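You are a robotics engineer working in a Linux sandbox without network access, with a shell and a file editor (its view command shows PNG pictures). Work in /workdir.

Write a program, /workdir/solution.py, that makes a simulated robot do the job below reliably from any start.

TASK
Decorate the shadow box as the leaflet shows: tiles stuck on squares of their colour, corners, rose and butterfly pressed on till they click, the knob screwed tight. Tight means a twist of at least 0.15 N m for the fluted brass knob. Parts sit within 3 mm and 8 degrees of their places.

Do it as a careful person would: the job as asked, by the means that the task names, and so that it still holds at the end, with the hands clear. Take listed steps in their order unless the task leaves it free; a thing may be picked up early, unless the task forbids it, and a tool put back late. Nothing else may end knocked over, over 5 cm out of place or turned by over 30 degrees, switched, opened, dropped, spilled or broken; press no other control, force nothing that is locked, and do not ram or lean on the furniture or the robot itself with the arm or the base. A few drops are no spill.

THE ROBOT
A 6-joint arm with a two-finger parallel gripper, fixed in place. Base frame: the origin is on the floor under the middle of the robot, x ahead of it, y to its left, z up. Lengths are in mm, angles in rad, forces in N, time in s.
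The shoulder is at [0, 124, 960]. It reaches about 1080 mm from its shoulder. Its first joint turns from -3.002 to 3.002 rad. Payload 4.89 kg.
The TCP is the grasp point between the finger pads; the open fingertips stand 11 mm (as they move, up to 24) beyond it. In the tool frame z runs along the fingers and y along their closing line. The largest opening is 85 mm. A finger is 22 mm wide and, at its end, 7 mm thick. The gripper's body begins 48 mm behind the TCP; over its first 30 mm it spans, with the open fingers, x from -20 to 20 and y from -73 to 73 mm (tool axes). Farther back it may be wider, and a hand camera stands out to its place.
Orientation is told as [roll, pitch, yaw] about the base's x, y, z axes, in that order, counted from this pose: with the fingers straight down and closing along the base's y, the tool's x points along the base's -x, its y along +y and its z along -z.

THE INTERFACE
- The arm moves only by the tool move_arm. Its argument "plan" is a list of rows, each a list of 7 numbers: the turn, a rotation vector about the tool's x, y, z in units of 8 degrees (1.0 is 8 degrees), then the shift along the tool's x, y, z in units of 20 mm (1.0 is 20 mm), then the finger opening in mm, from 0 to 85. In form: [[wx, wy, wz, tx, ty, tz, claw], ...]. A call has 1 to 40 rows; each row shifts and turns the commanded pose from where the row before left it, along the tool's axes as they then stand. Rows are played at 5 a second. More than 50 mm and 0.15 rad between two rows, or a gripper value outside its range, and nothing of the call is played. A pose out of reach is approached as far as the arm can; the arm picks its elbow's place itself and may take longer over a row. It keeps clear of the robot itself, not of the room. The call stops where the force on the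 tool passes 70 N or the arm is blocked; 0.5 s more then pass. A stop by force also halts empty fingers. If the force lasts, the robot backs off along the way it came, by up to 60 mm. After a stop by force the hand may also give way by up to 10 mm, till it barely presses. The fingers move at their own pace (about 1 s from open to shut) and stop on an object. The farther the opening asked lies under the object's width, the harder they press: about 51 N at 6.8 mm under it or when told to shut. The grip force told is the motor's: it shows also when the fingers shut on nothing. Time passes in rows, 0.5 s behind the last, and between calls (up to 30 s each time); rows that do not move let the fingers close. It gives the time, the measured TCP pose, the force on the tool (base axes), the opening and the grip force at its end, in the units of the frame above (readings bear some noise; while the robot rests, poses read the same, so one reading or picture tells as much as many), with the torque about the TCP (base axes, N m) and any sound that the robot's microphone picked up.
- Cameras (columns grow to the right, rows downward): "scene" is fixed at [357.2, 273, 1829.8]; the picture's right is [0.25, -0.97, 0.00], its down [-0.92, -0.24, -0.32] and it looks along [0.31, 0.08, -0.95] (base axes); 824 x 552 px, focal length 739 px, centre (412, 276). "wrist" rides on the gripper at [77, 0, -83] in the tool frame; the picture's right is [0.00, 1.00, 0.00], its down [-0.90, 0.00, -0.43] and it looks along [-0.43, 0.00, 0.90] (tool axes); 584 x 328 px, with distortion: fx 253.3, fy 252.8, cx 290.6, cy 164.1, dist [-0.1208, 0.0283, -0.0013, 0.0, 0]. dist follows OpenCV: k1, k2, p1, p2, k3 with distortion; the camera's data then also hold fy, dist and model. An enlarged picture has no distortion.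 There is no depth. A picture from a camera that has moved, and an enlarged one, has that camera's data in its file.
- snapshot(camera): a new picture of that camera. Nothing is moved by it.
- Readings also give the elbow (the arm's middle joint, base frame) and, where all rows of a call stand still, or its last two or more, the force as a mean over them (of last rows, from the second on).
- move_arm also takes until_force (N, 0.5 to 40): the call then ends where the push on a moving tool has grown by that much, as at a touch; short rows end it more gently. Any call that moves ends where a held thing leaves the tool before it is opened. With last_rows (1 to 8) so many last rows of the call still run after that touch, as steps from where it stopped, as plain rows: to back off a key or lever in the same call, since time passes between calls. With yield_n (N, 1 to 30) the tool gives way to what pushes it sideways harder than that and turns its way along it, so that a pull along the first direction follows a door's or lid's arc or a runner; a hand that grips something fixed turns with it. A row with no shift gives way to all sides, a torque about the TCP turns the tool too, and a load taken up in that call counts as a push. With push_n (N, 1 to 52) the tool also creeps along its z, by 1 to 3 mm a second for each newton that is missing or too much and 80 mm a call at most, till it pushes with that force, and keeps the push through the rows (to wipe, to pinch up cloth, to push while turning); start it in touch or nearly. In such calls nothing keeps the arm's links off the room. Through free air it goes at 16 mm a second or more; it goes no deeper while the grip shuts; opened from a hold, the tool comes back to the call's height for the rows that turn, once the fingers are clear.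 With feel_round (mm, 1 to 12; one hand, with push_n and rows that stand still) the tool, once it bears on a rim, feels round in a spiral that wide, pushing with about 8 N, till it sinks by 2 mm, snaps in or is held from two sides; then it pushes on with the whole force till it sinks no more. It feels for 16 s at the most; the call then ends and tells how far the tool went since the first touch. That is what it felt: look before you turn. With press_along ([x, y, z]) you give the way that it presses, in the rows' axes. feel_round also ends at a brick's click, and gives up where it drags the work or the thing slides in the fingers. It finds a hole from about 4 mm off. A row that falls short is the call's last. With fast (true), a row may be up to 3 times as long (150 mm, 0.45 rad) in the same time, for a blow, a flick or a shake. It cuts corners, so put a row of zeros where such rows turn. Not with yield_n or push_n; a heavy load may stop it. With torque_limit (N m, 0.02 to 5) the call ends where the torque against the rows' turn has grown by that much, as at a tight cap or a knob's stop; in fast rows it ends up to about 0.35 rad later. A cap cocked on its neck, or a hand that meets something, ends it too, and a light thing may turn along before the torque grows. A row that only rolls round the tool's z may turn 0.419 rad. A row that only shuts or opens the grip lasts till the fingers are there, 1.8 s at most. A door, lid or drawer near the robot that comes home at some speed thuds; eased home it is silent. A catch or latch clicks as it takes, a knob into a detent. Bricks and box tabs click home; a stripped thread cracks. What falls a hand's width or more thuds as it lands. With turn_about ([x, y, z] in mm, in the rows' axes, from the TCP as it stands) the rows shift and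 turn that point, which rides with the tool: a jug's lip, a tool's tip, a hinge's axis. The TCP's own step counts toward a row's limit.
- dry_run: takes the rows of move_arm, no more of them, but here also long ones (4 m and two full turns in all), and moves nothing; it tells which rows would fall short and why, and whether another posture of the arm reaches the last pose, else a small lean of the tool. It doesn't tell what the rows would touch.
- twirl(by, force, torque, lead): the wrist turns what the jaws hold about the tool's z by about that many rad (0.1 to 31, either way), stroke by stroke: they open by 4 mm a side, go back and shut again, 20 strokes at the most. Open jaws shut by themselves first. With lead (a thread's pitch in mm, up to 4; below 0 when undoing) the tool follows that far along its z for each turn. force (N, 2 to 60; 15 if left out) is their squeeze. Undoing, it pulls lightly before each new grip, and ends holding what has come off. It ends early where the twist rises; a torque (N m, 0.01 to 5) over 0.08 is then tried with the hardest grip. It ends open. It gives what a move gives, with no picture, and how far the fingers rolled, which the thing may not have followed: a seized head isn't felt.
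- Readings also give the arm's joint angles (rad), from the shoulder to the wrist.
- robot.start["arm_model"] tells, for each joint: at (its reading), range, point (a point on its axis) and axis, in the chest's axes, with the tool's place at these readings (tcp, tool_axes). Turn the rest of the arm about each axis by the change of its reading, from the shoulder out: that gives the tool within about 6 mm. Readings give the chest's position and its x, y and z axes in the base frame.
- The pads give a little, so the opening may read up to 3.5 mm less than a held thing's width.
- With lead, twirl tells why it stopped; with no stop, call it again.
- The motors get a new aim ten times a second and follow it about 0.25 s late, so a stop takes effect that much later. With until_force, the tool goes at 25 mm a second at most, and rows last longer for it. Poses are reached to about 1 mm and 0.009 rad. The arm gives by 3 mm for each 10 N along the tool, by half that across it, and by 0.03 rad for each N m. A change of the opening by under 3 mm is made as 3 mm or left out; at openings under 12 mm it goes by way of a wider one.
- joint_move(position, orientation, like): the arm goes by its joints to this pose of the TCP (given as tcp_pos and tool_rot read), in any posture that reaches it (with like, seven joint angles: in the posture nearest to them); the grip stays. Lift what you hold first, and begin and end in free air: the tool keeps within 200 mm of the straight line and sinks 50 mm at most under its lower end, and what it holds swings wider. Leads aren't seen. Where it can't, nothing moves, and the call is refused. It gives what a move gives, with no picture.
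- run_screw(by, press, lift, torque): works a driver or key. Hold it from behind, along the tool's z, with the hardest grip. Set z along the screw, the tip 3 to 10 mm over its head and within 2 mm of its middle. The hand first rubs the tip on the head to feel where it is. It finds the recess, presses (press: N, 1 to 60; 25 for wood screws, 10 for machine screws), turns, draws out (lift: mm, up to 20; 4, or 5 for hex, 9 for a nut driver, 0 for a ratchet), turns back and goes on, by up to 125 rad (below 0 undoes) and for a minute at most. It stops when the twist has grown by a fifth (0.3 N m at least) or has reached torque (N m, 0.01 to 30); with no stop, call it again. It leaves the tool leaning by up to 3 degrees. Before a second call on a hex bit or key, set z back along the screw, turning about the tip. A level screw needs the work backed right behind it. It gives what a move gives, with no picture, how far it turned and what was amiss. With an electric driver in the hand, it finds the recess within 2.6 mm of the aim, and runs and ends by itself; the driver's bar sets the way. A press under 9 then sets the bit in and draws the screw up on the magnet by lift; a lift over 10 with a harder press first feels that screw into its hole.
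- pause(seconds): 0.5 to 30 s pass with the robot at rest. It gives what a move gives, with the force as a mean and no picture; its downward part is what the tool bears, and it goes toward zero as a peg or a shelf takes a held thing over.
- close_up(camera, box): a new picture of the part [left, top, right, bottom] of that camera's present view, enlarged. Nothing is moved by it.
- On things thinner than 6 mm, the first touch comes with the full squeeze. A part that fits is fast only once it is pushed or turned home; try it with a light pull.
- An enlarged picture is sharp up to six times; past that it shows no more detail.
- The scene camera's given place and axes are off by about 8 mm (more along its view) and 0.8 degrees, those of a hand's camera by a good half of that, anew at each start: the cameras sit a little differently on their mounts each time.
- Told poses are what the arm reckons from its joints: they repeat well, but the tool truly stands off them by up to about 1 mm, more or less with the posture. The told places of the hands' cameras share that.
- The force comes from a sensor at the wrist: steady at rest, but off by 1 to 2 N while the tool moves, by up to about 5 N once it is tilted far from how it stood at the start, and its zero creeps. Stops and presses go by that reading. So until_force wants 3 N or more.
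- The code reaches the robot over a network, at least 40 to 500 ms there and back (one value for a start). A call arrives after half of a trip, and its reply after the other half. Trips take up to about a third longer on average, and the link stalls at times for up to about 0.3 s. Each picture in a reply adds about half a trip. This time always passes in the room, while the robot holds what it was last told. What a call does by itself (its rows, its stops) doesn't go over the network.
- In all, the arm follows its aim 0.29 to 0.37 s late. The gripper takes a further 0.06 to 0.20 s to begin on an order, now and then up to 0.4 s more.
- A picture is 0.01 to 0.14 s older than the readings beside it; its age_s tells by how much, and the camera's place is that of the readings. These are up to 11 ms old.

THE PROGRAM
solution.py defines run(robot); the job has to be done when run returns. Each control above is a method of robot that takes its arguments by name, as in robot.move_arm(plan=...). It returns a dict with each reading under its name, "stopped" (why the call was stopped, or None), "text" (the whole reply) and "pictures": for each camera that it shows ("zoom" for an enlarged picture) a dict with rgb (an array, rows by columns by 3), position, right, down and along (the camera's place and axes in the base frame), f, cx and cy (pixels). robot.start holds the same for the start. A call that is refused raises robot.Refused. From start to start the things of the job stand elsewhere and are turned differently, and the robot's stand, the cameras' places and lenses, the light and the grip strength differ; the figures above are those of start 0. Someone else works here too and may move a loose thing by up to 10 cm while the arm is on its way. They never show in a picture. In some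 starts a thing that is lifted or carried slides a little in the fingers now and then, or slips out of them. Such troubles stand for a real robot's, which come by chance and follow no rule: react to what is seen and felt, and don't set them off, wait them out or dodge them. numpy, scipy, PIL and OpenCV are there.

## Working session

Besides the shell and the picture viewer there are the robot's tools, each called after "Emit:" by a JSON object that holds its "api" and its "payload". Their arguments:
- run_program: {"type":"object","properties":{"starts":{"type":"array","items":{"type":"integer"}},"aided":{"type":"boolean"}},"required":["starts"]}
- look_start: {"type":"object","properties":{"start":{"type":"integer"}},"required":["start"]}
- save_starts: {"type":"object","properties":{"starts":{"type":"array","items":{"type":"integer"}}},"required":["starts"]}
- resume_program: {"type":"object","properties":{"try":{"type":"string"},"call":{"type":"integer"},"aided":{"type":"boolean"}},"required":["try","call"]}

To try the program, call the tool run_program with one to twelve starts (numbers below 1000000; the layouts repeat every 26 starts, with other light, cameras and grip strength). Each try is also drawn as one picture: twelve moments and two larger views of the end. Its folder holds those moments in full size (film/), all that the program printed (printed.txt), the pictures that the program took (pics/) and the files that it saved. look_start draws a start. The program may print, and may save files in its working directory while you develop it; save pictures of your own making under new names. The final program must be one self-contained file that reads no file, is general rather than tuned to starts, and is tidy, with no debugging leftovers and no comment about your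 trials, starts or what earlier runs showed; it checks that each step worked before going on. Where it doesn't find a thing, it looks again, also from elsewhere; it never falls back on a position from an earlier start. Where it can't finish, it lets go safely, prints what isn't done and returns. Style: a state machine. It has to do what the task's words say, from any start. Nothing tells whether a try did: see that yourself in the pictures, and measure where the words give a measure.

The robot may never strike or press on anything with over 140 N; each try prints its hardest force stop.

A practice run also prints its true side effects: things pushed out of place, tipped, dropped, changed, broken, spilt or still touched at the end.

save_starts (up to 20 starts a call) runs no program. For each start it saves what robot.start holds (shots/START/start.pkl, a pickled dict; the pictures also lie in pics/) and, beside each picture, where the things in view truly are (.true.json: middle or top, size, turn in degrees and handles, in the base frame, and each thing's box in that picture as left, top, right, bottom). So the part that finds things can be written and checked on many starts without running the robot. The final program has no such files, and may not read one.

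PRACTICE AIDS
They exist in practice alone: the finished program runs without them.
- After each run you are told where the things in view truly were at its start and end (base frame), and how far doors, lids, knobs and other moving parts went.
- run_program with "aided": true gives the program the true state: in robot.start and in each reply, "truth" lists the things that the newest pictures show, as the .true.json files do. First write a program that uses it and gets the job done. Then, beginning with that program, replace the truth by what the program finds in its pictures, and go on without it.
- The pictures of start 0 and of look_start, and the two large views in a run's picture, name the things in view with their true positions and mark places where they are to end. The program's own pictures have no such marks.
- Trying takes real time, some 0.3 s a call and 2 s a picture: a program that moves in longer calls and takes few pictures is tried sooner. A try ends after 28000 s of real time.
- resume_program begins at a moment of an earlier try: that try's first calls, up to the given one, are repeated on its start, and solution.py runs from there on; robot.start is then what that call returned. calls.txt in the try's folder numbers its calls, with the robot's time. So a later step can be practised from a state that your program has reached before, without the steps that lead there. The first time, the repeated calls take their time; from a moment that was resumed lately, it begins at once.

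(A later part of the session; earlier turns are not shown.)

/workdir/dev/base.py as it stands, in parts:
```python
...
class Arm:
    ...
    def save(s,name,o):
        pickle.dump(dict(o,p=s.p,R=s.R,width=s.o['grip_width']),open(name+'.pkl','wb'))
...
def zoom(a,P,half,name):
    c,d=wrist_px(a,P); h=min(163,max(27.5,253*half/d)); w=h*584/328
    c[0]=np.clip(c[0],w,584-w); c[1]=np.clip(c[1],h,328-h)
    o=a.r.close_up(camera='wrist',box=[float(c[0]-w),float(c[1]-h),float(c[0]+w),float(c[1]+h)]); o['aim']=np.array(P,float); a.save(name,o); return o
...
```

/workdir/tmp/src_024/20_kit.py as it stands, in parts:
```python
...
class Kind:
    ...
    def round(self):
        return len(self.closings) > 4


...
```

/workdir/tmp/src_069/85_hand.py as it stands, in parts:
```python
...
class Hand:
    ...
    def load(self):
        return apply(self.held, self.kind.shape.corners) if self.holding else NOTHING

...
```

```bash
cd /workdir && python - <<'E'
from PIL import Image,ImageDraw
import glob
fs=sorted(glob.glob('runs/069_start*/film.png'))
print(sorted(glob.glob('runs/069_start2018/film/*')))
W=Image.new('RGB',(1600,3*330))
for k,f in enumerate(fs):
    d=f[:-9]; ps=sorted(glob.glob(d+'/film/*wrist*'))
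    i=Image.open(f).convert('RGB').crop((740,620,1180,980)).resize((400,327))
    ImageDraw.Draw(i).text((5,312),d[-4:],fill='red'); W.paste(i,(400*(k%4),330*(k//4)))
W.save('tmp/e069.png')
E
ls runs/069_start2018/pics | grep png | tr '\n' ' ' | cut -c1-2200
```

```text
['runs/069_start2018/film/00_0s.png', 'runs/069_start2018/film/01_50s.png', 'runs/069_start2018/film/02_99s.png', 'runs/069_start2018/film/03_138s.png', 'runs/069_start2018/film/04_218s.png', 'runs/069_start2018/film/05_340s.png', 'runs/069_start2018/film/06_522s.png', 'runs/069_start2018/film/07_682s.png', 'runs/069_start2018/film/08_842s.png', 'runs/069_start2018/film/09_987s.png', 'runs/069_start2018/film/10_1217s.png', 'runs/069_start2018/film/11_1452s.png']
000_scene.png 000_wrist.png 001_scene.png 003_zoom.png 006_zoom.png 008_zoom.png 011_zoom.png 013_zoom.png 016_zoom.png 018_zoom.png 021_zoom.png 023_zoom.png 027_zoom.png 030_zoom.png 033_zoom.png 036_zoom.png 039_zoom.png 041_zoom.png 045_zoom.png 057_zoom.png 058_zoom.png 059_zoom.png 153_zoom.png 154_zoom.png 157_zoom.png 159_zoom.png 162_zoom.png 170_zoom.png 171_zoom.png 172_zoom.png 217_zoom.png 218_zoom.png 220_zoom.png 222_zoom.png 225_zoom.png 234_zoom.png 236_zoom.png 239_zoom.png 242_zoom.png 251_zoom.png 252_zoom.png 253_zoom.png 345_zoom.png 346_zoom.png 349_zoom.png 351_zoom.png 354_zoom.png 361_zoom.png 362_zoom.png 363_zoom.png 452_zoom.png 453_zoom.png 455_zoom.png 457_zoom.png 460_zoom.png 466_zoom.png 468_zoom.png 471_zoom.png 474_zoom.png 481_zoom.png 482_zoom.png 483_zoom.png 523_zoom.png 524_zoom.png 526_zoom.png 528_zoom.png 531_zoom.png 538_zoom.png 539_zoom.png 540_zoom.png 601_zoom.png 602_zoom.png 604_zoom.png 607_zoom.png 610_zoom.png 619_zoom.png 621_zoom.png 623_zoom.png 626_zoom.png 636_zoom.png 637_zoom.png 638_zoom.png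 682_zoom.png 683_zoom.png 685_zoom.png 687_zoom.png 690_zoom.png 698_zoom.png 699_zoom.png 700_zoom.png 735_zoom.png 736_zoom.png 738_zoom.png 740_zoom.png 749_zoom.png 751_zoom.png 754_zoom.png 761_zoom.png 762_zoom.png 763_zoom.png 851_zoom.png 852_zoom.png 855_zoom.png 857_zoom.png 859_zoom.png 861_zoom.png 863_zoom.png 865_zoom.png 867_zoom.png 869_zoom.png 871_zoom.png 873_zoom.png 875_zoom.png 878_zoom.png 880_zoom.png 882_zoom.png 884_zoom.png 886_zoom.png 888_zoom.png 890_zoom.png 892_zoom.png 894_zoom.png 896_zoom.png 898_zoom.png 901_zoom.png 903_zoom.png 
```

View /workdir/runs/069_start2018/film.png

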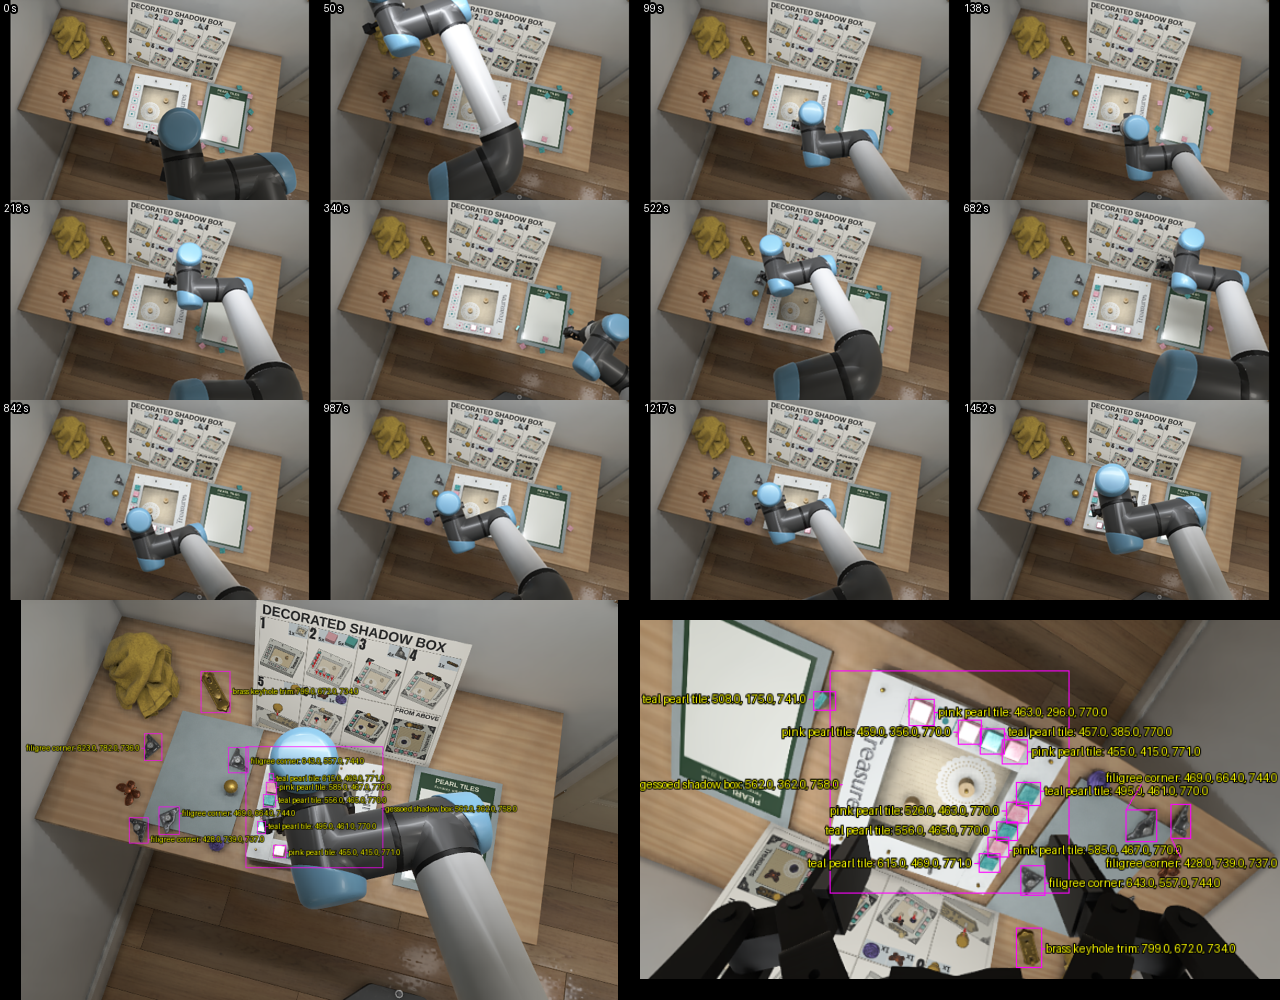

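```bash
cd /workdir && python - <<'E'
from PIL import Image,ImageDraw
import json,numpy as np,glob
d='runs/069_start2018/pics/'
def crop(n,P,r=32):
    j=json.load(open(d+n+'_zoom.json')); i=Image.open(d+n+'_zoom.png').convert('RGB'); v=np.array(P)-j['position']; z=v@j['along']
    u,w=j['cx']+j['f']*(v@j['right'])/z,j['cy']+j['f']*(v@j['down'])/z; s=j['f']*r/z
    if z<0 or not(0<u<i.size[0] and 0<w<i.size[1]): return None
    c=i.crop((int(u-s),int(w-s),int(u+s),int(w+s))).resize((250,250),Image.LANCZOS); ImageDraw.Draw(c).text((3,3),n,fill='red'); return c
out=[]
for f in sorted(glob.glob(d+'*zoom.png')):
    n=f.split('/')[-1][:3]; c=crop(n,(507,174,742))
    if c and int(n)>30: out.append(c)
print(len(out)); out=out[:24]
W=Image.new('RGB',(1500,250*((len(out)+5)//6)))
for k,c in enumerate(out): W.paste(c,(250*(k%6),250*(k//6)))
W.save('tmp/a.png')
E
```

```text
17
```

View /workdir/tmp/a.png

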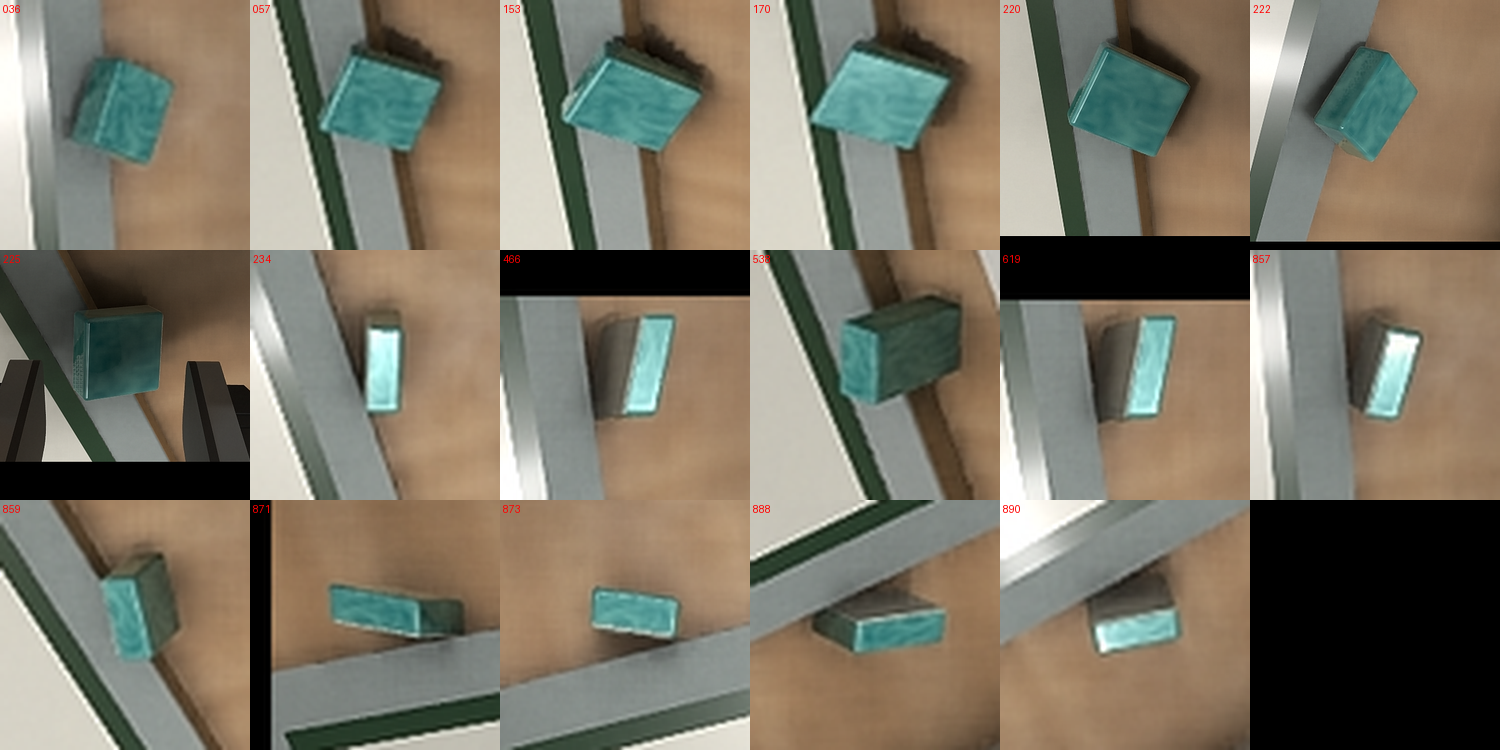

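View /workdir/tmp/e069.png

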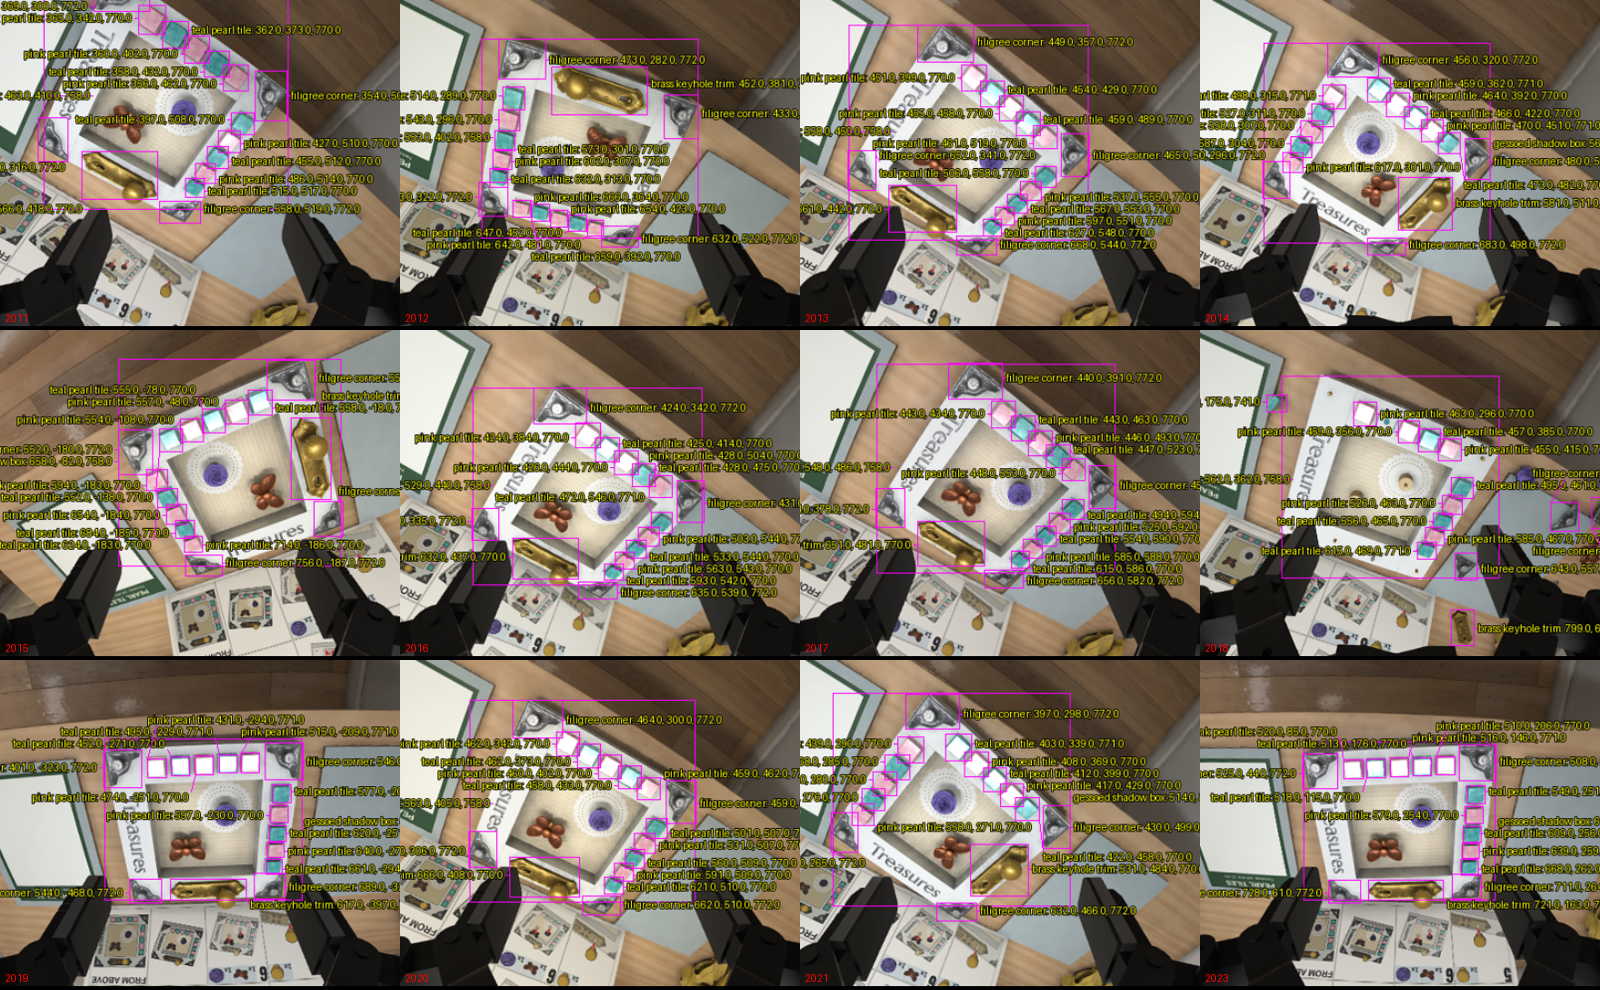

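```bash
cd /workdir && cp solution.py tmp/final_069.py && (cat src/*.py dev/hook.py; echo "CAP=420; TILT=False; _score=lambda j:None") > solution.py && cat src/75_planning.py | sed -n 1,175p
```

```text
# ---------------------------------------------------------------- planning moves

GAP = 4.5
HOVER = 45.0
STRAIGHT = 0.2
LINK_ROOM = (54, 54, 54, 56, 62, 68, 68, 70, 74)  # kept free round each point of Kinematics.links


@lru_cache(maxsize=None)
def grips(kind):
    """Poses of the tool in a part's frame, each with a lift off the ground and a cost; cheapest first."""
    found = []
    rises = (0, 2.5, 5, 7) if kind is KNOB else (0, 1.2, 2.4)
    for closing, lean, spot, rise in product(kind.closings, np.radians(np.arange(-180, 180, 5)), kind.spots, rises):
        if abs(lean) > 1.3 and kind not in (KNOB, ROSE):
            continue
        y = heading(np.radians(closing))
        z = rotation(y * lean) @ -UP
        x = np.cross(y, z)
        tip = np.array([spot, 0, kind.waist]) + (kind.waist - kind.floor) * z
        if abs(lean) <= 1.3 and kind is not KNOB:
            tip += x * np.sign(x[2]) * min(6, 15 * abs(lean))
            tip[2] = kind.floor + 11 * abs(x[2])
        if kind.underside:
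            z[2], tip[2] = -z[2], kind.shape.height - tip[2]
        cost = 10 * angle_between(z, -UP) + 2 * rise / rises[-1] + 0.05 * abs(spot)
        if kind.shape is TRIM_SHAPE:
            cost += 16 * abs(y[0])
        if kind is BUTTERFLY:
            cost += 4 * y[1] ** 2
            tip[2] += 1.5 * ramp(abs(y[1]), 0.3, 0.5)
        tool = frame(tip - tip_length(kind.width) * z, np.column_stack([np.cross(y, z), y, z]))
        found.append((cost, tool, rise))
    return sorted(found, key=lambda grip: grip[0])


def lean_of(held):
    """The angle between the fingers and the axis of a part, from its pose in the tool's frame."""
    return angle_between(held[:3, 2], -UP)


def opening_for(kind, held):
    """How wide the fingers open to go round a part; the trim may be taken askew."""
    skew = np.arcsin(abs(held[1, 0])) if kind.shape is TRIM_SHAPE else 0
    return round((kind.width + 2 * GAP + 14 * np.sin(skew)) / np.cos(skew), 1)


class Planner:
    """Chooses poses and ways that the arm reaches and that touch nothing."""

    def __init__(self, arm, bench):
        self.arm = arm
        self.kinematics = arm.kinematics
        self.bench = bench
        self.link = np.array([ball(radius) for radius in LINK_ROOM])

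    def room(self, tool, terrain, hand):
        """The least room to spare under the hand and the wrist."""
        points, wanted = hand
        links = self.kinematics.links(tool)[:, None] + self.link
        return min((terrain.room(apply(tool, points)) - wanted).min(), terrain.room(links).min())

    def free(self, tool, terrain, hand, margin=6.0):
        return self.kinematics.reaches(tool, margin) and self.room(tool, terrain, hand) >= 0

    def above(self, tool, lift):
        """The pose lifted, and drawn in where the arm would not reach it otherwise."""
        tool = shifted(tool, lift * UP)
        for _ in range(60):
            if self.kinematics.slack(tool) < 2:
                tool = shifted(tool, -2 * self.kinematics.outward(tool[:3, 3]))
        return tool

    def route(self, end, load=NOTHING):
        """Waypoints to a pose: up, across at the lowest safe height, and down."""
        kinematics, start = self.kinematics, self.arm.aim
        terrain = self.bench.crowded(10)
        np.maximum(terrain.cells, self.bench.desk[2, 3] + BOARD_HEIGHT + KNOB_SHAPE.height, out=terrain.cells)
        hand = np.vstack([hand_points(self.arm.width)[0], hand_points(self.arm.claw)[0], load]), 10.0
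        tips = np.array([apply(pose, (0, 0, TIP)) for pose in (start, end)])
        halfway = apply(inverse(self.bench.desk), tips.mean(0))
        front = apply(self.bench.desk, (-70, np.clip(halfway[1], -330, 330), 0))
        for height, detour in sorted(product((55, 70, 90, 115, 150, 200, 260, 330), (0, 1)),
                                     key=lambda option: option[0] + 70 * option[1]):
            heights = np.maximum(tips[:, 2], self.bench.desk[2, 3] + height)
            way = [self.above(pose, lift) for pose, lift in zip((start, end), heights - tips[:, 2])]
            if detour:
                turning = np.r_[front[:2], heights.mean() + TIP]
                way[1:1] = [kinematics.pose(turning, pose[:3, 2], kinematics.roll(pose)) for pose in way]
            legs = (pose for a, b in zip(way, way[1:]) for pose in kinematics.between(a, b, 15))
            if all(kinematics.slack(pose) > 0 and self.room(pose, terrain, hand) >= 0 for pose in legs):
                return way + [end]
        raise Setback("there is no clear way")

    def vantages(self, point, distance, sides=(0.0,), roll=0.0):
        """Tool poses that show a point to the hand camera, at these places across its picture."""
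        kinematics, terrain = self.kinematics, self.bench.crowded(10)
        sight = self.bench.fixed()
        hand = hand_points(self.arm.claw)[0], 22.0
        options = []
        for lean, turn, far in product(np.arange(-0.3, 1.0, 0.1), np.linspace(-2.8, 2.8, 15), (1, 1.3, 1.7)):
            tool = kinematics.pose(point + 150 * UP, unit(np.tan(lean) * kinematics.outward(point) - UP), turn)
            tools = [shifted(tool, point - apply(tool @ MOUNT, far * distance * unit((side / far, -0.18, 1))))
                     for side in sides]
            eyes = np.array([apply(pose, MOUNT[:3, 3]) for pose in tools])
            rays = point + (eyes - point) * np.linspace(0.1, 1, 30)[:, None, None]
            cost = (3 * max(angle_between(eyes.mean(0) - point, UP), 0.3) + abs(lean) + 0.4 * abs(turn - roll)
                    + 2 * (sight.room(rays).min(0) < 8).sum() + 6 * far)
            options.append((cost, tools))
        for _, tools in sorted(options, key=lambda option: option[0]):
            if all(self.free(tool, terrain, hand) for tool in tools):
                return tools
        raise Setback("there is nowhere to look from")

    def seatings(self, place, held, terrain):
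        """The ways round, as poses in the box's frame, in which a part held like this can be put on; best first."""
        kind, found = place.kind, []
        hand = hand_points(kind.width + 2 * GAP)
        for yaw in np.arange(kind.symmetry) * 2 * np.pi / kind.symmetry:
            seat = place.seat @ frame(yaw=yaw)
            tool = self.bench.box @ seat @ inverse(held)
            roll = self.kinematics.roll(tool)
            if abs(roll) < self.kinematics.max_roll - 0.08 and self.free(shifted(tool, 2 * UP), terrain, hand, 10):
                found.append((0.3 * abs(roll), seat))
        return sorted(found, key=lambda option: option[0])

    def grasp(self, part, places):
        """The tool pose in which a part is best taken, if the fingers can get at it."""
        terrains = self.bench.fixed(), self.bench.crowded(3, without=part)
        return self.best_grip(part.form, part.pose, places, terrains)[1]

    def best_grip(self, kind, pose, places, terrains, best_cost=np.inf):
        """The cost and the tool pose of the best grip; best is one that also serves to put the part on."""
        fixed, crowded = terrains
        shut = hand_points(kind.width)
        best = None
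        for cost, grip, rise in grips(kind):
            if cost >= best_cost:
                break
            tool = shifted(pose @ grip, rise * UP)
            if tool[2, 2] > -0.4 or not self.free(tool, fixed, shut):
                continue
            held = inverse(tool) @ pose
            hand = hand_points(opening_for(kind, held))
            way_in = [tool @ frame((0, 0, -back)) for back in (0, 8, 20, HOVER)]
            cost += 0.3 * abs(self.kinematics.roll(tool)) + 0.5 * angle_between(tool[:3, 2], -UP)
            if cost >= best_cost or not all(self.free(step, fixed, hand) for step in way_in):
                continue
            cost += 2 * max((crowded.room(apply(step, hand[0])) < 0).sum() for step in way_in)
            direct = places if lean_of(held) < STRAIGHT else []
            cost += min((seat[0] for place in direct for seat in self.seatings(place, held, fixed)), default=4)
            camera_beneath = held[0, 2] < 0 and lean_of(held) > 1
            cost += 8 * camera_beneath
            if cost < best_cost:
                best_cost, best = cost, tool
        return best_cost, best

    def fingertips_on(self, point, step, terrain, least_lean=0.0):
        """The most upright tool pose in which the shut fingertips can touch a point and take it a step along."""
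        kinematics, hand = self.kinematics, hand_points(0)
        leans = np.arange(least_lean, 1.1, 0.15)
        for lean, side, roll in product(leans, (0, 0.7, -0.7), (0, 0.8, -0.8, 1.6, -1.6, 2.4, -2.4)):
            outward = rotation(UP * (side - step[5] / 2)) @ kinematics.outward(point)
            tool = kinematics.pose(point, unit(np.tan(lean) * outward - UP), roll)
            tips = apply(tool, grid([-11, 11], [-7, 7], [tip_length(0)]))
            tool = shifted(tool, point - tips[tips[:, 2] < tips[:, 2].min() + 0.5].mean(0))
            if all(self.free(shifted(slid(tool, point, step * share), up * UP), terrain, hand)
                   for share, up in ((0, 1), (1, 1), (0.5, 1), (0, 20))):
                return tool
        return None

    def ways_out(self, part, obstacles):
        """The steps that would take a part onto open ground where the fingers get at it."""
        kind, crowded = part.form, self.bench.crowded(2, without=part)
        some_grips = [(shifted(grip, rise * UP), hand_points(opening_for(kind, inverse(grip))))
```

Emit:
{"api": "run_program", "payload": {"starts": [2018], "aided": true}}

```text
start 2018: the program ran to its end; ended at 480 s after 285 calls; force stops 0; side effects: none; picture: runs/070_start2018/film.png
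truly, at the start (base frame, mm): gessoed shadow box middle [562.0, 362.0, 758.0], turned -86.0 degrees; teal pearl tile middle [507.0, 173.0, 742.0], turned 57.0 degrees; pink pearl tile middle [624.0, 185.0, 734.0], turned 102.0 degrees; teal pearl tile middle [684.0, 74.0, 743.0], turned -40.0 degrees; pink pearl tile middle [706.0, -25.0, 743.0], turned 87.0 degrees; teal pearl tile middle [737.0, 26.0, 740.0], turned 100.0 degrees; pink pearl tile middle [490.0, 54.0, 743.0], turned -95.0 degrees; teal pearl tile middle [443.0, 56.0, 740.0], turned -152.0 degrees; pink pearl tile middle [441.0, 139.0, 739.0], turned 54.0 degrees; teal pearl tile middle [637.0, -39.0, 739.0], turned 150.0 degrees; pink pearl tile middle [564.0, -46.0, 734.0], turned 61.0 degrees; filigree corner middle [428.0, 739.0, 737.0], turned 87.0 degrees; filigree corner middle [469.0, 664.0, 744.0], turned -141.0 degrees; filigree corner middle [623.0, 782.0, 736.0], turned 59.0 degrees; filigree corner middle [643.0, 557.0, 744.0], turned -97.0 degrees; brass keyhole trim middle [799.0, 672.0, 734.0], turned 43.0 degrees
truly, at the end (base frame, mm): gessoed shadow box middle [562.0, 362.0, 758.0], turned -86.0 degrees; pink pearl tile middle [459.0, 356.0, 770.0], turned -176.0 degrees; teal pearl tile middle [684.0, 73.0, 743.0], turned -39.0 degrees; pink pearl tile middle [463.0, 296.0, 770.0], turned 93.0 degrees; teal pearl tile middle [738.0, 26.0, 739.0], turned 99.0 degrees; pink pearl tile middle [585.0, 467.0, 770.0], turned -86.0 degrees; teal pearl tile middle [615.0, 469.0, 770.0], turned -176.0 degrees; pink pearl tile middle [565.0, -49.0, 734.0], turned 63.0 degrees; filigree corner middle [428.0, 739.0, 737.0], turned 87.0 degrees; filigree corner middle [469.0, 664.0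, 744.0], turned -141.0 degrees; filigree corner middle [623.0, 782.0, 736.0], turned 59.0 degrees; filigree corner middle [643.0, 557.0, 744.0], turned -97.0 degrees; brass keyhole trim middle [799.0, 672.0, 734.0], turned 43.0 degrees; fluted brass knob middle [570.0, 558.0, 754.0], turned 90.0 degrees; resin rose middle [442.0, 555.0, 744.0], turned 171.0 degrees; copper butterfly middle [510.0, 784.0, 736.0], turned 47.0 degrees
PICK: the fingers did not get the teal tile
crash
```

```bash
cd /workdir; grep -v -e BOX_TOP -e DOT runs/070*/log.txt | cut -c1-190 | head -52 | tail -42; sed -n '/    def locate/,/    def box_near/p' src/80_eyes.py
```

```text
   survey #27 corn(33,422)1.06 corn(-154,381)0.96 pink(118,-375)0.91 pink(32,-166)0.90 knob(-21,208)0.88 rose(-146,204)0.88 butt(-82,433)0.85 keyh(205,323)0.84 teal(-84,-179)0.81 corn(-119,3
LOCATE #27 pink tile
   locate[0] #31 pink tile agree 1.00 [704.6 -25.2 737.5] yaw 87 tilt 0.0 | truth d [-1.41 -0.24 -1.04] yaw -0.1 tilt 0
   grasp open 31.0 lean 0 tooltilt 0 roll -0.2 slack 284
   fit[1] #34 TILE_TOP agree 0.95 d(tool) [ 0.32  0.06 -0.  ] [-0.  -0.  -0.1] | truth d [-1.73 -0.16 -1.04] yaw 0.0 tilt 0
   took w 22.1 [ 0.01  0.   25.24]
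  AIM #39 
   fit[4] #43 TILE_SHAPE agree 0.99 d(tool) [-0.39 -0.    0.  ] [-0.  0.  0.] | truth d [-1.56 -0.51 -0.71] yaw -0.2 tilt 1
   fit[5] #43 TILE_SHAPE agree 1.00 d(tool) [-0.61  0.    0.33] [-0.  0.  0.] | truth d [-1.34 -0.5  -1.04] yaw -0.2 tilt 1
  FASTEN #43 
  PRESS #60 
   dab [2.25] excess 0.0 #83
   fit[7] #85 TILE_SHAPE agree 0.75 d(tool) [-0.06  0.61  0.05] [ 0.  -0.   0.2] | truth d [-1.41 -0.43 -1.36] yaw 0.4 tilt 0
   fit[8] #85 TILE_TOP agree 0.98 d(tool) [-0.18  0.32  0.05] [-0.1  0.  -0.4] | truth d [-1.2  -0.67 -1.36] yaw 1.0 tilt 0
LOCATE #85 pink tile
   locate[9] #89 pink tile agree 1.00 [622.6 184.6 729.5] yaw 12 tilt 0.0 | truth d [-1.41 -0.42 -0.03] yaw -90.4 tilt 0
   grasp open 31.0 lean 10 tooltilt 10 roll 1.4 slack 342
   fit[10] #92 TILE_TOP agree 0.94 d(tool) [-0.05  0.5  -0.01] [ 0.1  0.  -0.7] | truth d [-0.92 -0.37 -0.03] yaw 0.3 tilt 0
   took w 22.1 [-4.26  0.   27.21]
  AIM #97 
   fit[13] #101 TILE_SHAPE agree 1.00 d(tool) [ 0.42 -0.    0.07] [ 0.  0. -0.] | truth d [-1.24  0.37 -0.82] yaw -90.4 tilt 0
   fit[14] #101 TILE_SHAPE agree 1.00 d(tool) [-0.17  0.    0.91] [ 0.  0. -0.] | truth d [-0.81  0.4  -1.75] yaw -90.4 tilt 0
  FASTEN #101 
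  PRESS #114 
   dab [2.44] excess 0.0 #137
   fit[16] #139 TILE_SHAPE agree 0.98 d(tool) [-0.61  0.65  0.16] [-0.2  0.1 -1. ] | truth d [-0.78 -0.04 -0.36] yaw -89.3 tilt 0
   fit[17] #139 TILE_TOP agree 0.85 d(tool) [-0.73  0.36  0.17] [-0.1  0.  -0.6] | truth d [-0.55 -0.25 -0.36] yaw 0.3 tilt 0
LOCATE #139 teal tile
   locate[18] #143 teal tile agree 0.73 [507.1 170.7 733.8] yaw 65 tilt 14.1 | truth d [-0.8  -1.69 -3.82] yaw 8.3 tilt 31
   grasp open 31.0 lean 10 tooltilt 5 roll 0.6 slack 460
   fit[19] #146 TILE_TOP agree 0.75 d(tool) [-0.63  0.66 -0.12] [ 0.7 -0.  -4.1] | truth d [ 0.04 -1.34 -3.7 ] yaw 12.3 tilt 31
   #153 move_arm {} z764.6 F [0.29, 1.04, 1.54] M [0.1, 0.01, 0.01] w 12.2 stopped in row 1: the held thing left the tool; the commanded pose is now the measured one
  !! pick Setback('the fingers did not get the teal tile') w 12.2
  RECOVER #153 
   survey #157 corn(33,422)1.06 corn(-154,381)0.96 knob(-21,208)0.88 rose(-146,204)0.88 butt(-82,433)0.85 keyh(205,323)0.84 pink(-98,-301)0.82 corn(-119,324)0.81 teal(47,-388)0.74 pink(-26,-
LOCATE #157 pink tile
   locate[20] #161 pink tile agree 0.95 [489.   50.5 738.2] yaw 85 tilt 0.0 | truth d [-1.   -0.46 -0.32] yaw -179.7 tilt 0
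   grasp open 31.0 lean 0 tooltilt 0 roll -0.1 slack 503
   fit[21] #164 TILE_TOP agree 0.91 d(tool) [0.25 0.16 0.  ] [ 0.   0.  -0.1] | truth d [-1.24 -0.28 -0.32] yaw 0.4 tilt 0
   took w 22.1 [ 0.26  0.   25.8 ]
  AIM #169 
   fit[24] #173 TILE_SHAPE agree 1.00 d(tool) [ 0.19  0.   -0.  ] [-0. -0. -0.] | truth d [-1.53 -0.15 -0.33] yaw 179.6 tilt 0
    def locate(self, part, failures):
        """Measures how a loose part lies, from two sides; after each failure from others, and less strictly."""
        kind, turn = part.kind, (0, 1.6, -1.6, 2.8)[failures]
        point = apply(part.pose, kind.shape.middle)
        tools = self.planner.vantages(point, 205 + kind.shape.radius, (-0.5, 0.5), turn)
        tools.sort(key=lambda tool: np.linalg.norm(tool[:3, 3] - self.arm.aim[:3, 3]))
        views = [View(self.look_from(tool, point, kind.shape.radius + 20), kind.face[1]) for tool in tools]
        pose, agreement = resting_pose(kind, views, part.pose, self.bench)
        if kind in UPTURNED and relief(views, kind.shape, pose) < PLAIN:
            pose, agreement = upturned_pose(kind, views, pose)
        if agreement < AGREES - 0.04 * failures:
            raise Setback(f"no {kind.name} lies where one seemed to")
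        part.pose = keyhole_forward(views, pose) if kind is TRIM else pose

    def view_of(self, shape, colours, pose, margin=12.0):
        return View(self.camera.look(apply(pose, shape.middle), shape.radius + margin), colours)

    def glance(self, shape, colours, pose, turns=True):
        """Looks from where the hand is at a thing that may have slid a little: its pose and the agreement."""
        return fit(shape, [self.view_of(shape, colours, pose)], pose, sliding(pose, 2, 0.1 if turns else 1e-4), 2.0)

    def in_hand(self, kind, held):
        """How a part sits between the fingers, and how well the picture bears that out."""
        view = self.view_of(kind.shape, kind.colours, self.arm.pose @ held)
        tool = view.picture.tool
        pose = tool @ held
        axes = np.column_stack([np.cross(tool[:3, 1], pose[:3, 2]), tool[:3, 1], pose[:3, 2]])
        level = sliding(frame(axes=axes), 2, 0.1 if kind.symmetry == 1 else 1e-4) * [[1], [0.05], [1]]
        seen, agreement = fit(kind.shape, [view], pose, level, 2.0)
        if kind.tile or kind is TRIM:
            sunk, better = fit(kind.shape, [view], pose, np.vstack([level, np.r_[4 * UP, 0, 0, 0]]), 2.5)
            if better > agreement + 0.06:
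                seen, agreement = sunk, better
        return inverse(tool) @ seen, agreement

    def on_seat(self, kind, seat):
        """The pose of a part that was put on a seat, and the agreement."""
        picture = self.camera.look(apply(seat, kind.shape.middle), kind.shape.radius + 12)
        freedom = sliding(seat, 2, 0.1 if kind.symmetry <= 4 else 1e-4)
        return max((fit(shape, [View(picture, colours)], seat, freedom, 2.0)
                    for shape, colours in {kind.face, (kind.shape, kind.colours)}), key=lambda found: found[1])

    def box_near(self, place):
```

```bash
cd /workdir && cp tmp/final_069.py solution.py; cat src/65_poses.py; sed -n '/^def fit(/,/^def [a-z_]*(.*$/p' src/60_fitting.py | head -70; ls runs/*/data.pkl | wc -l
```

```text
def sliding(pose, shift, turn):
    """The freedom to slide in a pose's own xy plane and to turn about its z."""
    x, y, z = pose[:3, :3].T
    return np.array([np.r_[x * shift, 0, 0, 0], np.r_[y * shift, 0, 0, 0], np.r_[0, 0, 0, z * turn]])


def search(picture, kind, ground, half, cell, count, on_box=False):
    """Likely poses, with their scores, of parts that lie level about a point on the ground."""
    face, colours = kind.face
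    ring = face.widest
    plane = frame(ground + ring[0, 2] * UP)
    yaws = np.arange(0, 2 * np.pi / kind.symmetry, 4 / kind.shape.radius)
    found = []
    for colour in ("pewter on white", "pewter")[:2 - on_box] if kind is CORNER else colours[:1]:
        plan = picture.plan_view(colour_score(picture, colour), plane, half, cell)
        found += match(plan, plane, cell, [ring[:, :2]], 5, yaws, count, apart=1.3 * kind.shape.radius)
    return [(score, shifted(pose, -ring[0, 2] * UP)) for score, pose in found]


def crossing(eyes, points):
    """The point nearest to all the lines from each eye through its point."""
    across = [np.eye(3) - np.outer(ray, ray) for ray in unit(np.array(points) - eyes)]
    return np.linalg.solve(sum(across), sum(a @ eye for a, eye in zip(across, eyes)))


def hollowness(views, pose):
    """How much duller it is at a pose's origin than just round it, as at a hole."""
    def vividness(picture, radius):
        red, _, blue = sample(picture.rgb, picture.project(apply(pose, raised(circle(radius), 0)))[None])[0].T
        return max(np.median(abs(red - blue)), 1)

    return np.mean([1 - vividness(view.picture, 1.6) / vividness(view.picture, 5.4) for view in views])


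def relief(views, shape, pose):
    """How much the brightness varies within a flat part's outline: a face is embossed, an underside plain."""
    rim = along_edges(shape.widest, np.roll(shape.widest, 1, axis=0), 1.0)[0]
    rings = apply(pose, np.array([rim * (share, share, 1) for share in (0.55, 0.65, 0.75, 0.85)]))
    lights = [sample(blur(colour_score(view.picture, "light"), 1.5), view.picture.project(rings)) for view in views]
    return max(np.median(abs(np.diff(light, axis=0))) for light in lights)


def upturned_pose(kind, views, pose):
    """The pose, and the agreement, of a flat part whose underside shows where its face seemed to be."""
    level = frame(apply(pose, kind.shape.widest[0, 2] * UP), yaw=yaw_of(pose))
    return max((fit(UPTURNED[kind].underside, views, level @ frame(axes=rotation(np.pi * heading(axis))), ANYHOW)
                for axis in np.arange(3) * np.pi / 4), key=lambda found: found[1])


def keyhole_forward(views, pose):
    """The trim's outline is the same from both ends: this turns its x toward the keyhole."""
    return max((pose, pose @ frame(yaw=np.pi)),
               key=lambda way: hollowness(views, way @ frame((KEYHOLE, 0, TRIM_SHAPE.height))))


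def resting_pose(kind, views, guess, bench):
    """How a part lies, from two views of it: level on the ground if that fits, else propped up or fallen."""
    face = kind.face[0]
    spot = (0, 0, face.widest[0, 2])
    hits = []
    for view in views:
        found = search(view.picture, kind, guess[:3, 3], kind.shape.radius + 35, kind.shape.radius / 30, 3,
                       bench.over_box(guess[:3, 3]))
        hits.append(max(found, key=lambda hit: hit[0] - np.linalg.norm(hit[1][:3, 3] - guess[:3, 3]) / 80))
    middle = crossing([view.picture.pose[:3, 3] for view in views], [apply(pose, spot) for _, pose in hits])
    axes = max(hits, key=lambda hit: hit[0])[1][:3, :3]
    pose = frame(middle - spot, axes)
    pose, agreement = fit(face, views, pose, ANYHOW[[0, 1, 2, 5]])
    beneath = bench.ground().height(apply(pose, np.vstack([kind.shape.widest * share for share in (0.2, 0.7, 1.15)])))
    borne = abs(beneath - pose[2, 3]) < 2.5
    options = [(agreement + (0.25 if borne.all() else 0.08 if borne.any() else -0.15), pose, agreement)]
    if options[0][0] > 1:
        return pose, agreement
    tilts = [tilt * axes @ heading(way) for tilt in (0.3, 0.6) for way in np.arange(4) * np.pi / 2]
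    if kind in (KNOB, ROSE):
        tilts += [tilt * heading(way) for tilt in (1.57, 2.2, 2.9) for way in np.arange(8) * np.pi / 4]
    looks = [(face, views)]
    if kind.tile:
        looks.append((kind.shape, [View(view.picture, kind.colours[:1]) for view in views]))
    for shape, views in looks:
        for tilt in tilts:
            pose = frame(middle, rotation(tilt) @ axes) @ frame(np.negative(spot if shape is face else shape.middle))
            pose, agreement = fit(shape, views, pose, ANYHOW)
            lowest = apply(pose, kind.shape.corners)[:, 2].min()
            sunk, afloat = ramp(beneath.min() - lowest, 2, 7), ramp(lowest - beneath.max(), 2, 7)
            hole = ramp(hollowness(views, pose), 0.2, 0.5) - 0.5 if tilt_of(pose) > 2.5 else 0
            options.append((agreement - 0.3 * sunk - 0.1 * afloat + 0.4 * hole, pose, agreement))
        if max(option[0] for option in options) > 0.85:
            break
    return max(options, key=lambda option: option[0])[1:]


def fit(shape, views, pose, freedom, reach=3.0, expected=None):
    """The pose that lays the shape's outline on the pictures, and how well it then agrees.

    Each row of freedom is a step (shift and turn, in base axes) by which the pose may well be off;
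    reach is how far from the first guess edges are looked for.
    """
    expected = pose if expected is None else expected
    amounts = np.linalg.lstsq(freedom.T, difference(pose, expected), rcond=None)[0]
    for width in np.r_[np.geomspace(max(reach, 0.8), 0.8, int(2 + 2 * reach)), 0.6, 0.45, 0.35, 0.3]:
        pose = nudged(expected, amounts @ freedom)
        normal, right = np.eye(len(amounts)), -amounts
        for view in views:
            points, normals, pixels, weights = view.edges(shape, pose, width)
            seen = [np.sum((view.picture.project(apply(nudged(pose, step), points)) - pixels) * normals, 1)
                    for step in np.vstack([np.zeros(6), freedom * 1e-3])]
            slopes = (np.array(seen[1:]) - seen[0]) * 1e3
            weights = weights / (1 + (2 * seen[0] / width) ** 2) / (2 * width) ** 2
            normal = normal + (slopes * weights) @ slopes.T
            right = right - (slopes * weights) @ seen[0]
        amounts = amounts + np.linalg.solve(normal, right)
    pose = nudged(expected, amounts @ freedom)
    return pose, min(view.agreement(shape, pose) for view in views)


105
```

```bash
cd /workdir && cat dev/pk.py; grep -l resting_pose dev/*.py; cat src/20_kit.py | sed -n 18,125p
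```

```text
import sys,cv2,numpy as np,os,pickle
def load(f):
    o=pickle.load(open(f,'rb')); p=list(o['pictures'].values())[0]; return o,p
def montage(ims,out,cols,W,names=None):
    L=[]
    for k,i in enumerate(ims):
        i=np.ascontiguousarray(i if i.ndim==3 else np.dstack([i]*3))
        if W: i=cv2.resize(i,(W,int(i.shape[0]*W/i.shape[1])),interpolation=cv2.INTER_AREA if W<i.shape[1] else cv2.INTER_CUBIC)
        if names: cv2.putText(i,str(names[k]),(3,12),0,0.42,(0,0,0),3); cv2.putText(i,str(names[k]),(3,12),0,0.42,(255,255,0),1)
        L.append(i)
    rows=[]; Wm=max(i.shape[1] for i in L)
    for k in range(0,len(L),cols):
        r=L[k:k+cols]; H=max(i.shape[0] for i in r)
        r=[np.pad(i,((0,H-i.shape[0]),(0,Wm-i.shape[1]),(0,0))) for i in r]
        while len(r)<cols: r.append(np.zeros_like(r[0]))
        rows.append(np.hstack(r))
    cv2.imwrite(out,np.vstack(rows)[...,::-1])
if __name__=='__main__':
    fs=sys.argv[4:]
    montage([load(f)[1]['rgb'] for f in fs],sys.argv[1],int(sys.argv[2]),int(sys.argv[3]),[os.path.basename(f)[:-4] for f in fs])
dev/hook.py
dev/t14.py
dev/t42.py
dev/t8.py


def prism(outline, bottom, top):
    return np.array([raised(outline, bottom), raised(outline, top)])


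def turned(*profile):
    return np.array([raised(circle(radius), height) for radius, height in profile])


def along_edges(starts, ends, spacing):
    """Points along straight edges, and the direction of the edge at each."""
    counts = np.int32(np.ceil(np.linalg.norm(ends - starts, axis=1) / spacing))
    points = [a + (b - a) * (k + 0.5) / n for a, b, n in zip(starts, ends, counts) for k in range(n)]
    return np.reshape(points, (-1, 3)), np.repeat(unit(ends - starts), counts, axis=0)


class Shape:
    """A body made of solids, each a stack of rings. Marks are rings that show within its outline."""

    def __init__(self, *solids, marks=()):
        self.solids = solids
        self.corners = np.vstack([solid.reshape(-1, 3) for solid in solids])
        self.middle = (self.corners.min(0) + self.corners.max(0)) / 2
        self.radius = np.linalg.norm(self.corners - self.middle, axis=1).max()
        self.height = self.corners[:, 2].max()
        self.widest = max(solids[0][::-1], key=lambda ring: cv2.contourArea(np.float32(ring[:, :2])))
        spacing = self.radius / 50
        pairs = [(s, np.roll(s, 1, axis=1)) for s in solids] + [(s[:-1], s[1:]) for s in solids]
        starts, ends = (np.vstack([pair[k].reshape(-1, 3) for pair in pairs]) for k in (0, 1))
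        self.points = along_edges(starts, ends, spacing)[0]
        self.marks = [along_edges(ring, np.roll(ring, 1, axis=0), 2 * spacing) for ring in marks]


@dataclass(frozen=True, eq=False)
class Kind:
    """A kind of part. Its frame has the origin under its middle or its hole, and z up."""

    name: str
    colours: tuple
    shape: Shape
    width: float       # between the pads
    waist: float       # the height at which the pads take it
    floor: float       # the height that the fingertips stay above
    closings: tuple    # the directions, in degrees, along which the fingers may close
    symmetry: int = 1  # how many ways round it may sit
    spots: tuple = (0,)
    underside: Shape = None  # given for a kind that lies on its face

    @property
    def tile(self):
        return self.shape is TILE_SHAPE

    @property
    def face(self):
        """The shape and the colours by which it is known when it lies on the table."""
        return (TILE_TOP, (f"{self.colours[0]} top",)) if self.tile else (self.underside or self.shape, self.colours)


@dataclass(eq=False)
class Part:
    kind: Kind
    pose: np.ndarray
    score: float = 1.0

    @property
    def form(self):
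        """Its kind, as it has to be handled the way it lies."""
        return UPTURNED.get(self.kind, self.kind) if tilt_of(self.pose) > 2 else self.kind


@dataclass(eq=False)
class Place:
    """Where on the box a part belongs, and at which step of the leaflet."""

    step: int
    kind: Kind
    seat: np.ndarray
    entry: float = 0.0      # how high over its seat the part meets its pin or the stud
    pin: tuple = (0, 0, 0)  # where a brass pin stands, seen from the seat
    done: bool = False


BOX_HALF, BOX_OPENING, BOX_HEIGHT, BOX_DEPTH = 127.0, 79.0, 36.0, 30.0
BOARD_HALF, BOARD_APART, BOARD_HEIGHT = (140.0, 100.0), 280.0, 8.0
SQUARES = np.array([(-103, y) for y in range(-60, 61, 30)] + [(x, -103) for x in range(-60, 61, 30)], float)
POST_RADIUS, POST_TOP, STUD_HEIGHT, KEYHOLE = 11.0, -9.1, 20.0, 38.0
ANY_WAY = tuple(range(0, 360, 15))

BOX_TOP = Shape(*(prism((rectangle(BOX_HALF, (BOX_HALF - BOX_OPENING) / 2) + (0, (BOX_HALF + BOX_OPENING) / 2))
                        @ rotation(UP * side * np.pi / 2)[:2, :2], -0.1, 0) for side in range(4)))
DOT = Shape(prism(circle(3.8), -0.1, 0))
PIN = Shape(turned((2.5, 0), (2.5, 5), (1.4, 7)))
TILE_SHAPE = Shape(np.array([raised(rectangle(half), z) for half, z in ((10.2, 0), (11, 0.8), (11, 8.2), (10.2, 9))]))
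TILE_TOP = Shape(prism(rectangle(10.7), 8.4, 8.6))
CORNER_SHAPE = Shape(prism([(-16.4, -16.4), (30.4, -16.4), (27.3, -7.7), (16.9, -3.7), (10.3, 10.3),
                            (-3.7, 16.9), (-7.7, 27.3), (-16.4, 30.4)], 0, 2.6),
                     turned((7.5, 2.6), (7.5, 11)), marks=[raised(circle(7.5), 11)])
TRIM_SHAPE = Shape(prism(mirrored(mirrored([(61.8, 0), (53.8, 6.9), (50.8, 12.4), (44, 16.7), (38, 14.8)], (-1, 1)), (1, -1)),
                         0, 6.0))
KNOB_SHAPE = Shape(turned((8.5, 0), (9, 3), (6.3, 4.5), (6.3, 8.5), (12.2, 13.5), (14.5, 17.5), (14.7, 24),
                          (12.3, 28.7), (6, 31), (1, 33)))
ROSE_SHAPE = Shape(turned((15.2, 0), (17.1, 2), (17.2, 8), (14, 10), (9, 13), (3, 15.3)))
BUTTERFLY_SHAPE = Shape(prism(mirrored([(1.2, 12.4), (2.9, 10), (2.6, 7), (4, 7), (9, 14), (16, 18.7), (23.8, 21.2),
                                        (27.5, 17.5), (28.8, 10.5), (27, 4.7), (24, 0.7), (19, -1.7), (22.5, -6),
                                        (23.8, -12.3), (19.5, -18), (13.2, -20.6), (8.5, -18), (4.3, -12.6),
                                        (2.3, -12.6), (0, -20)], (-1, 1)), 0, 2.5),
                        turned((7, 2.5), (7, 11.7), (3, 13.5)), marks=[raised(circle(7), 11.7)])
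```

```bash
cd /workdir && cat dev/t42.py | head -40; cat > dev/t60.py <<'E'
import glob,pickle,sys,os
os.environ['OMP_NUM_THREADS']='1';os.environ['OPENBLAS_NUM_THREADS']='1'
import numpy as np
rows=[]
for f in sorted(glob.glob('runs/*/data.pkl')):
    try: d=pickle.load(open(f,'rb'))
    except Exception as e: continue
    for k,x in enumerate(d['fits']):
        if 'tile' in x.get('kind','') and x['truth'] and 'tile' in x['truth']['name']:
            t=np.degrees(np.arccos(np.clip(x['pose'][2,2],-1,1))); rows.append((f[5:18],k,x['truth']['tilt'],round(t),round(x['agree'],2)))
print(len(rows),sum(r[2]>5 for r in rows))
for r in rows:
    if abs(r[2]-r[3])>5 or r[4]<0.8: print(r)
E
python dev/t60.py; nproc
```

```text
exec(open('/workdir/dev/lib.py').read())
import multiprocessing as mp,re
def go(r):
    out=[]
    try: d,arm,b,pl=setup(r)
    except ValueError: return r
    for i,f in enumerate(d['fits']):
        if f.get('kind')=='corner' and f['truth']:
            p,a=resting_pose(CORNER,views_of(f),f['guess'],b); t=f['truth']
            e=apply(p,CORNER.shape.middle)-t['centre']; y=np.degrees(wrap(yaw_of(p)-np.radians(t['yaw'])))
            out.append('%d:%.2f/%.2f%s'%(i,a,f['agree'],'' if np.linalg.norm(e)<3.5 and abs(y)<3 else f' BAD {e} {y:.0f}'))
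    return r+' '+' '.join(out)
with mp.Pool(2) as p:
    for o in p.map(go,[r.split('/')[-1] for r in sorted(glob.glob('/workdir/runs/04[06]*'))]): print(o)
2Traceback (most recent call last):
  File "/workdir/dev/t60.py", line 8, in <module>
    for k,x in enumerate(d['fits']):
                         ~^^^^^^^^
KeyError: 'fits'
```

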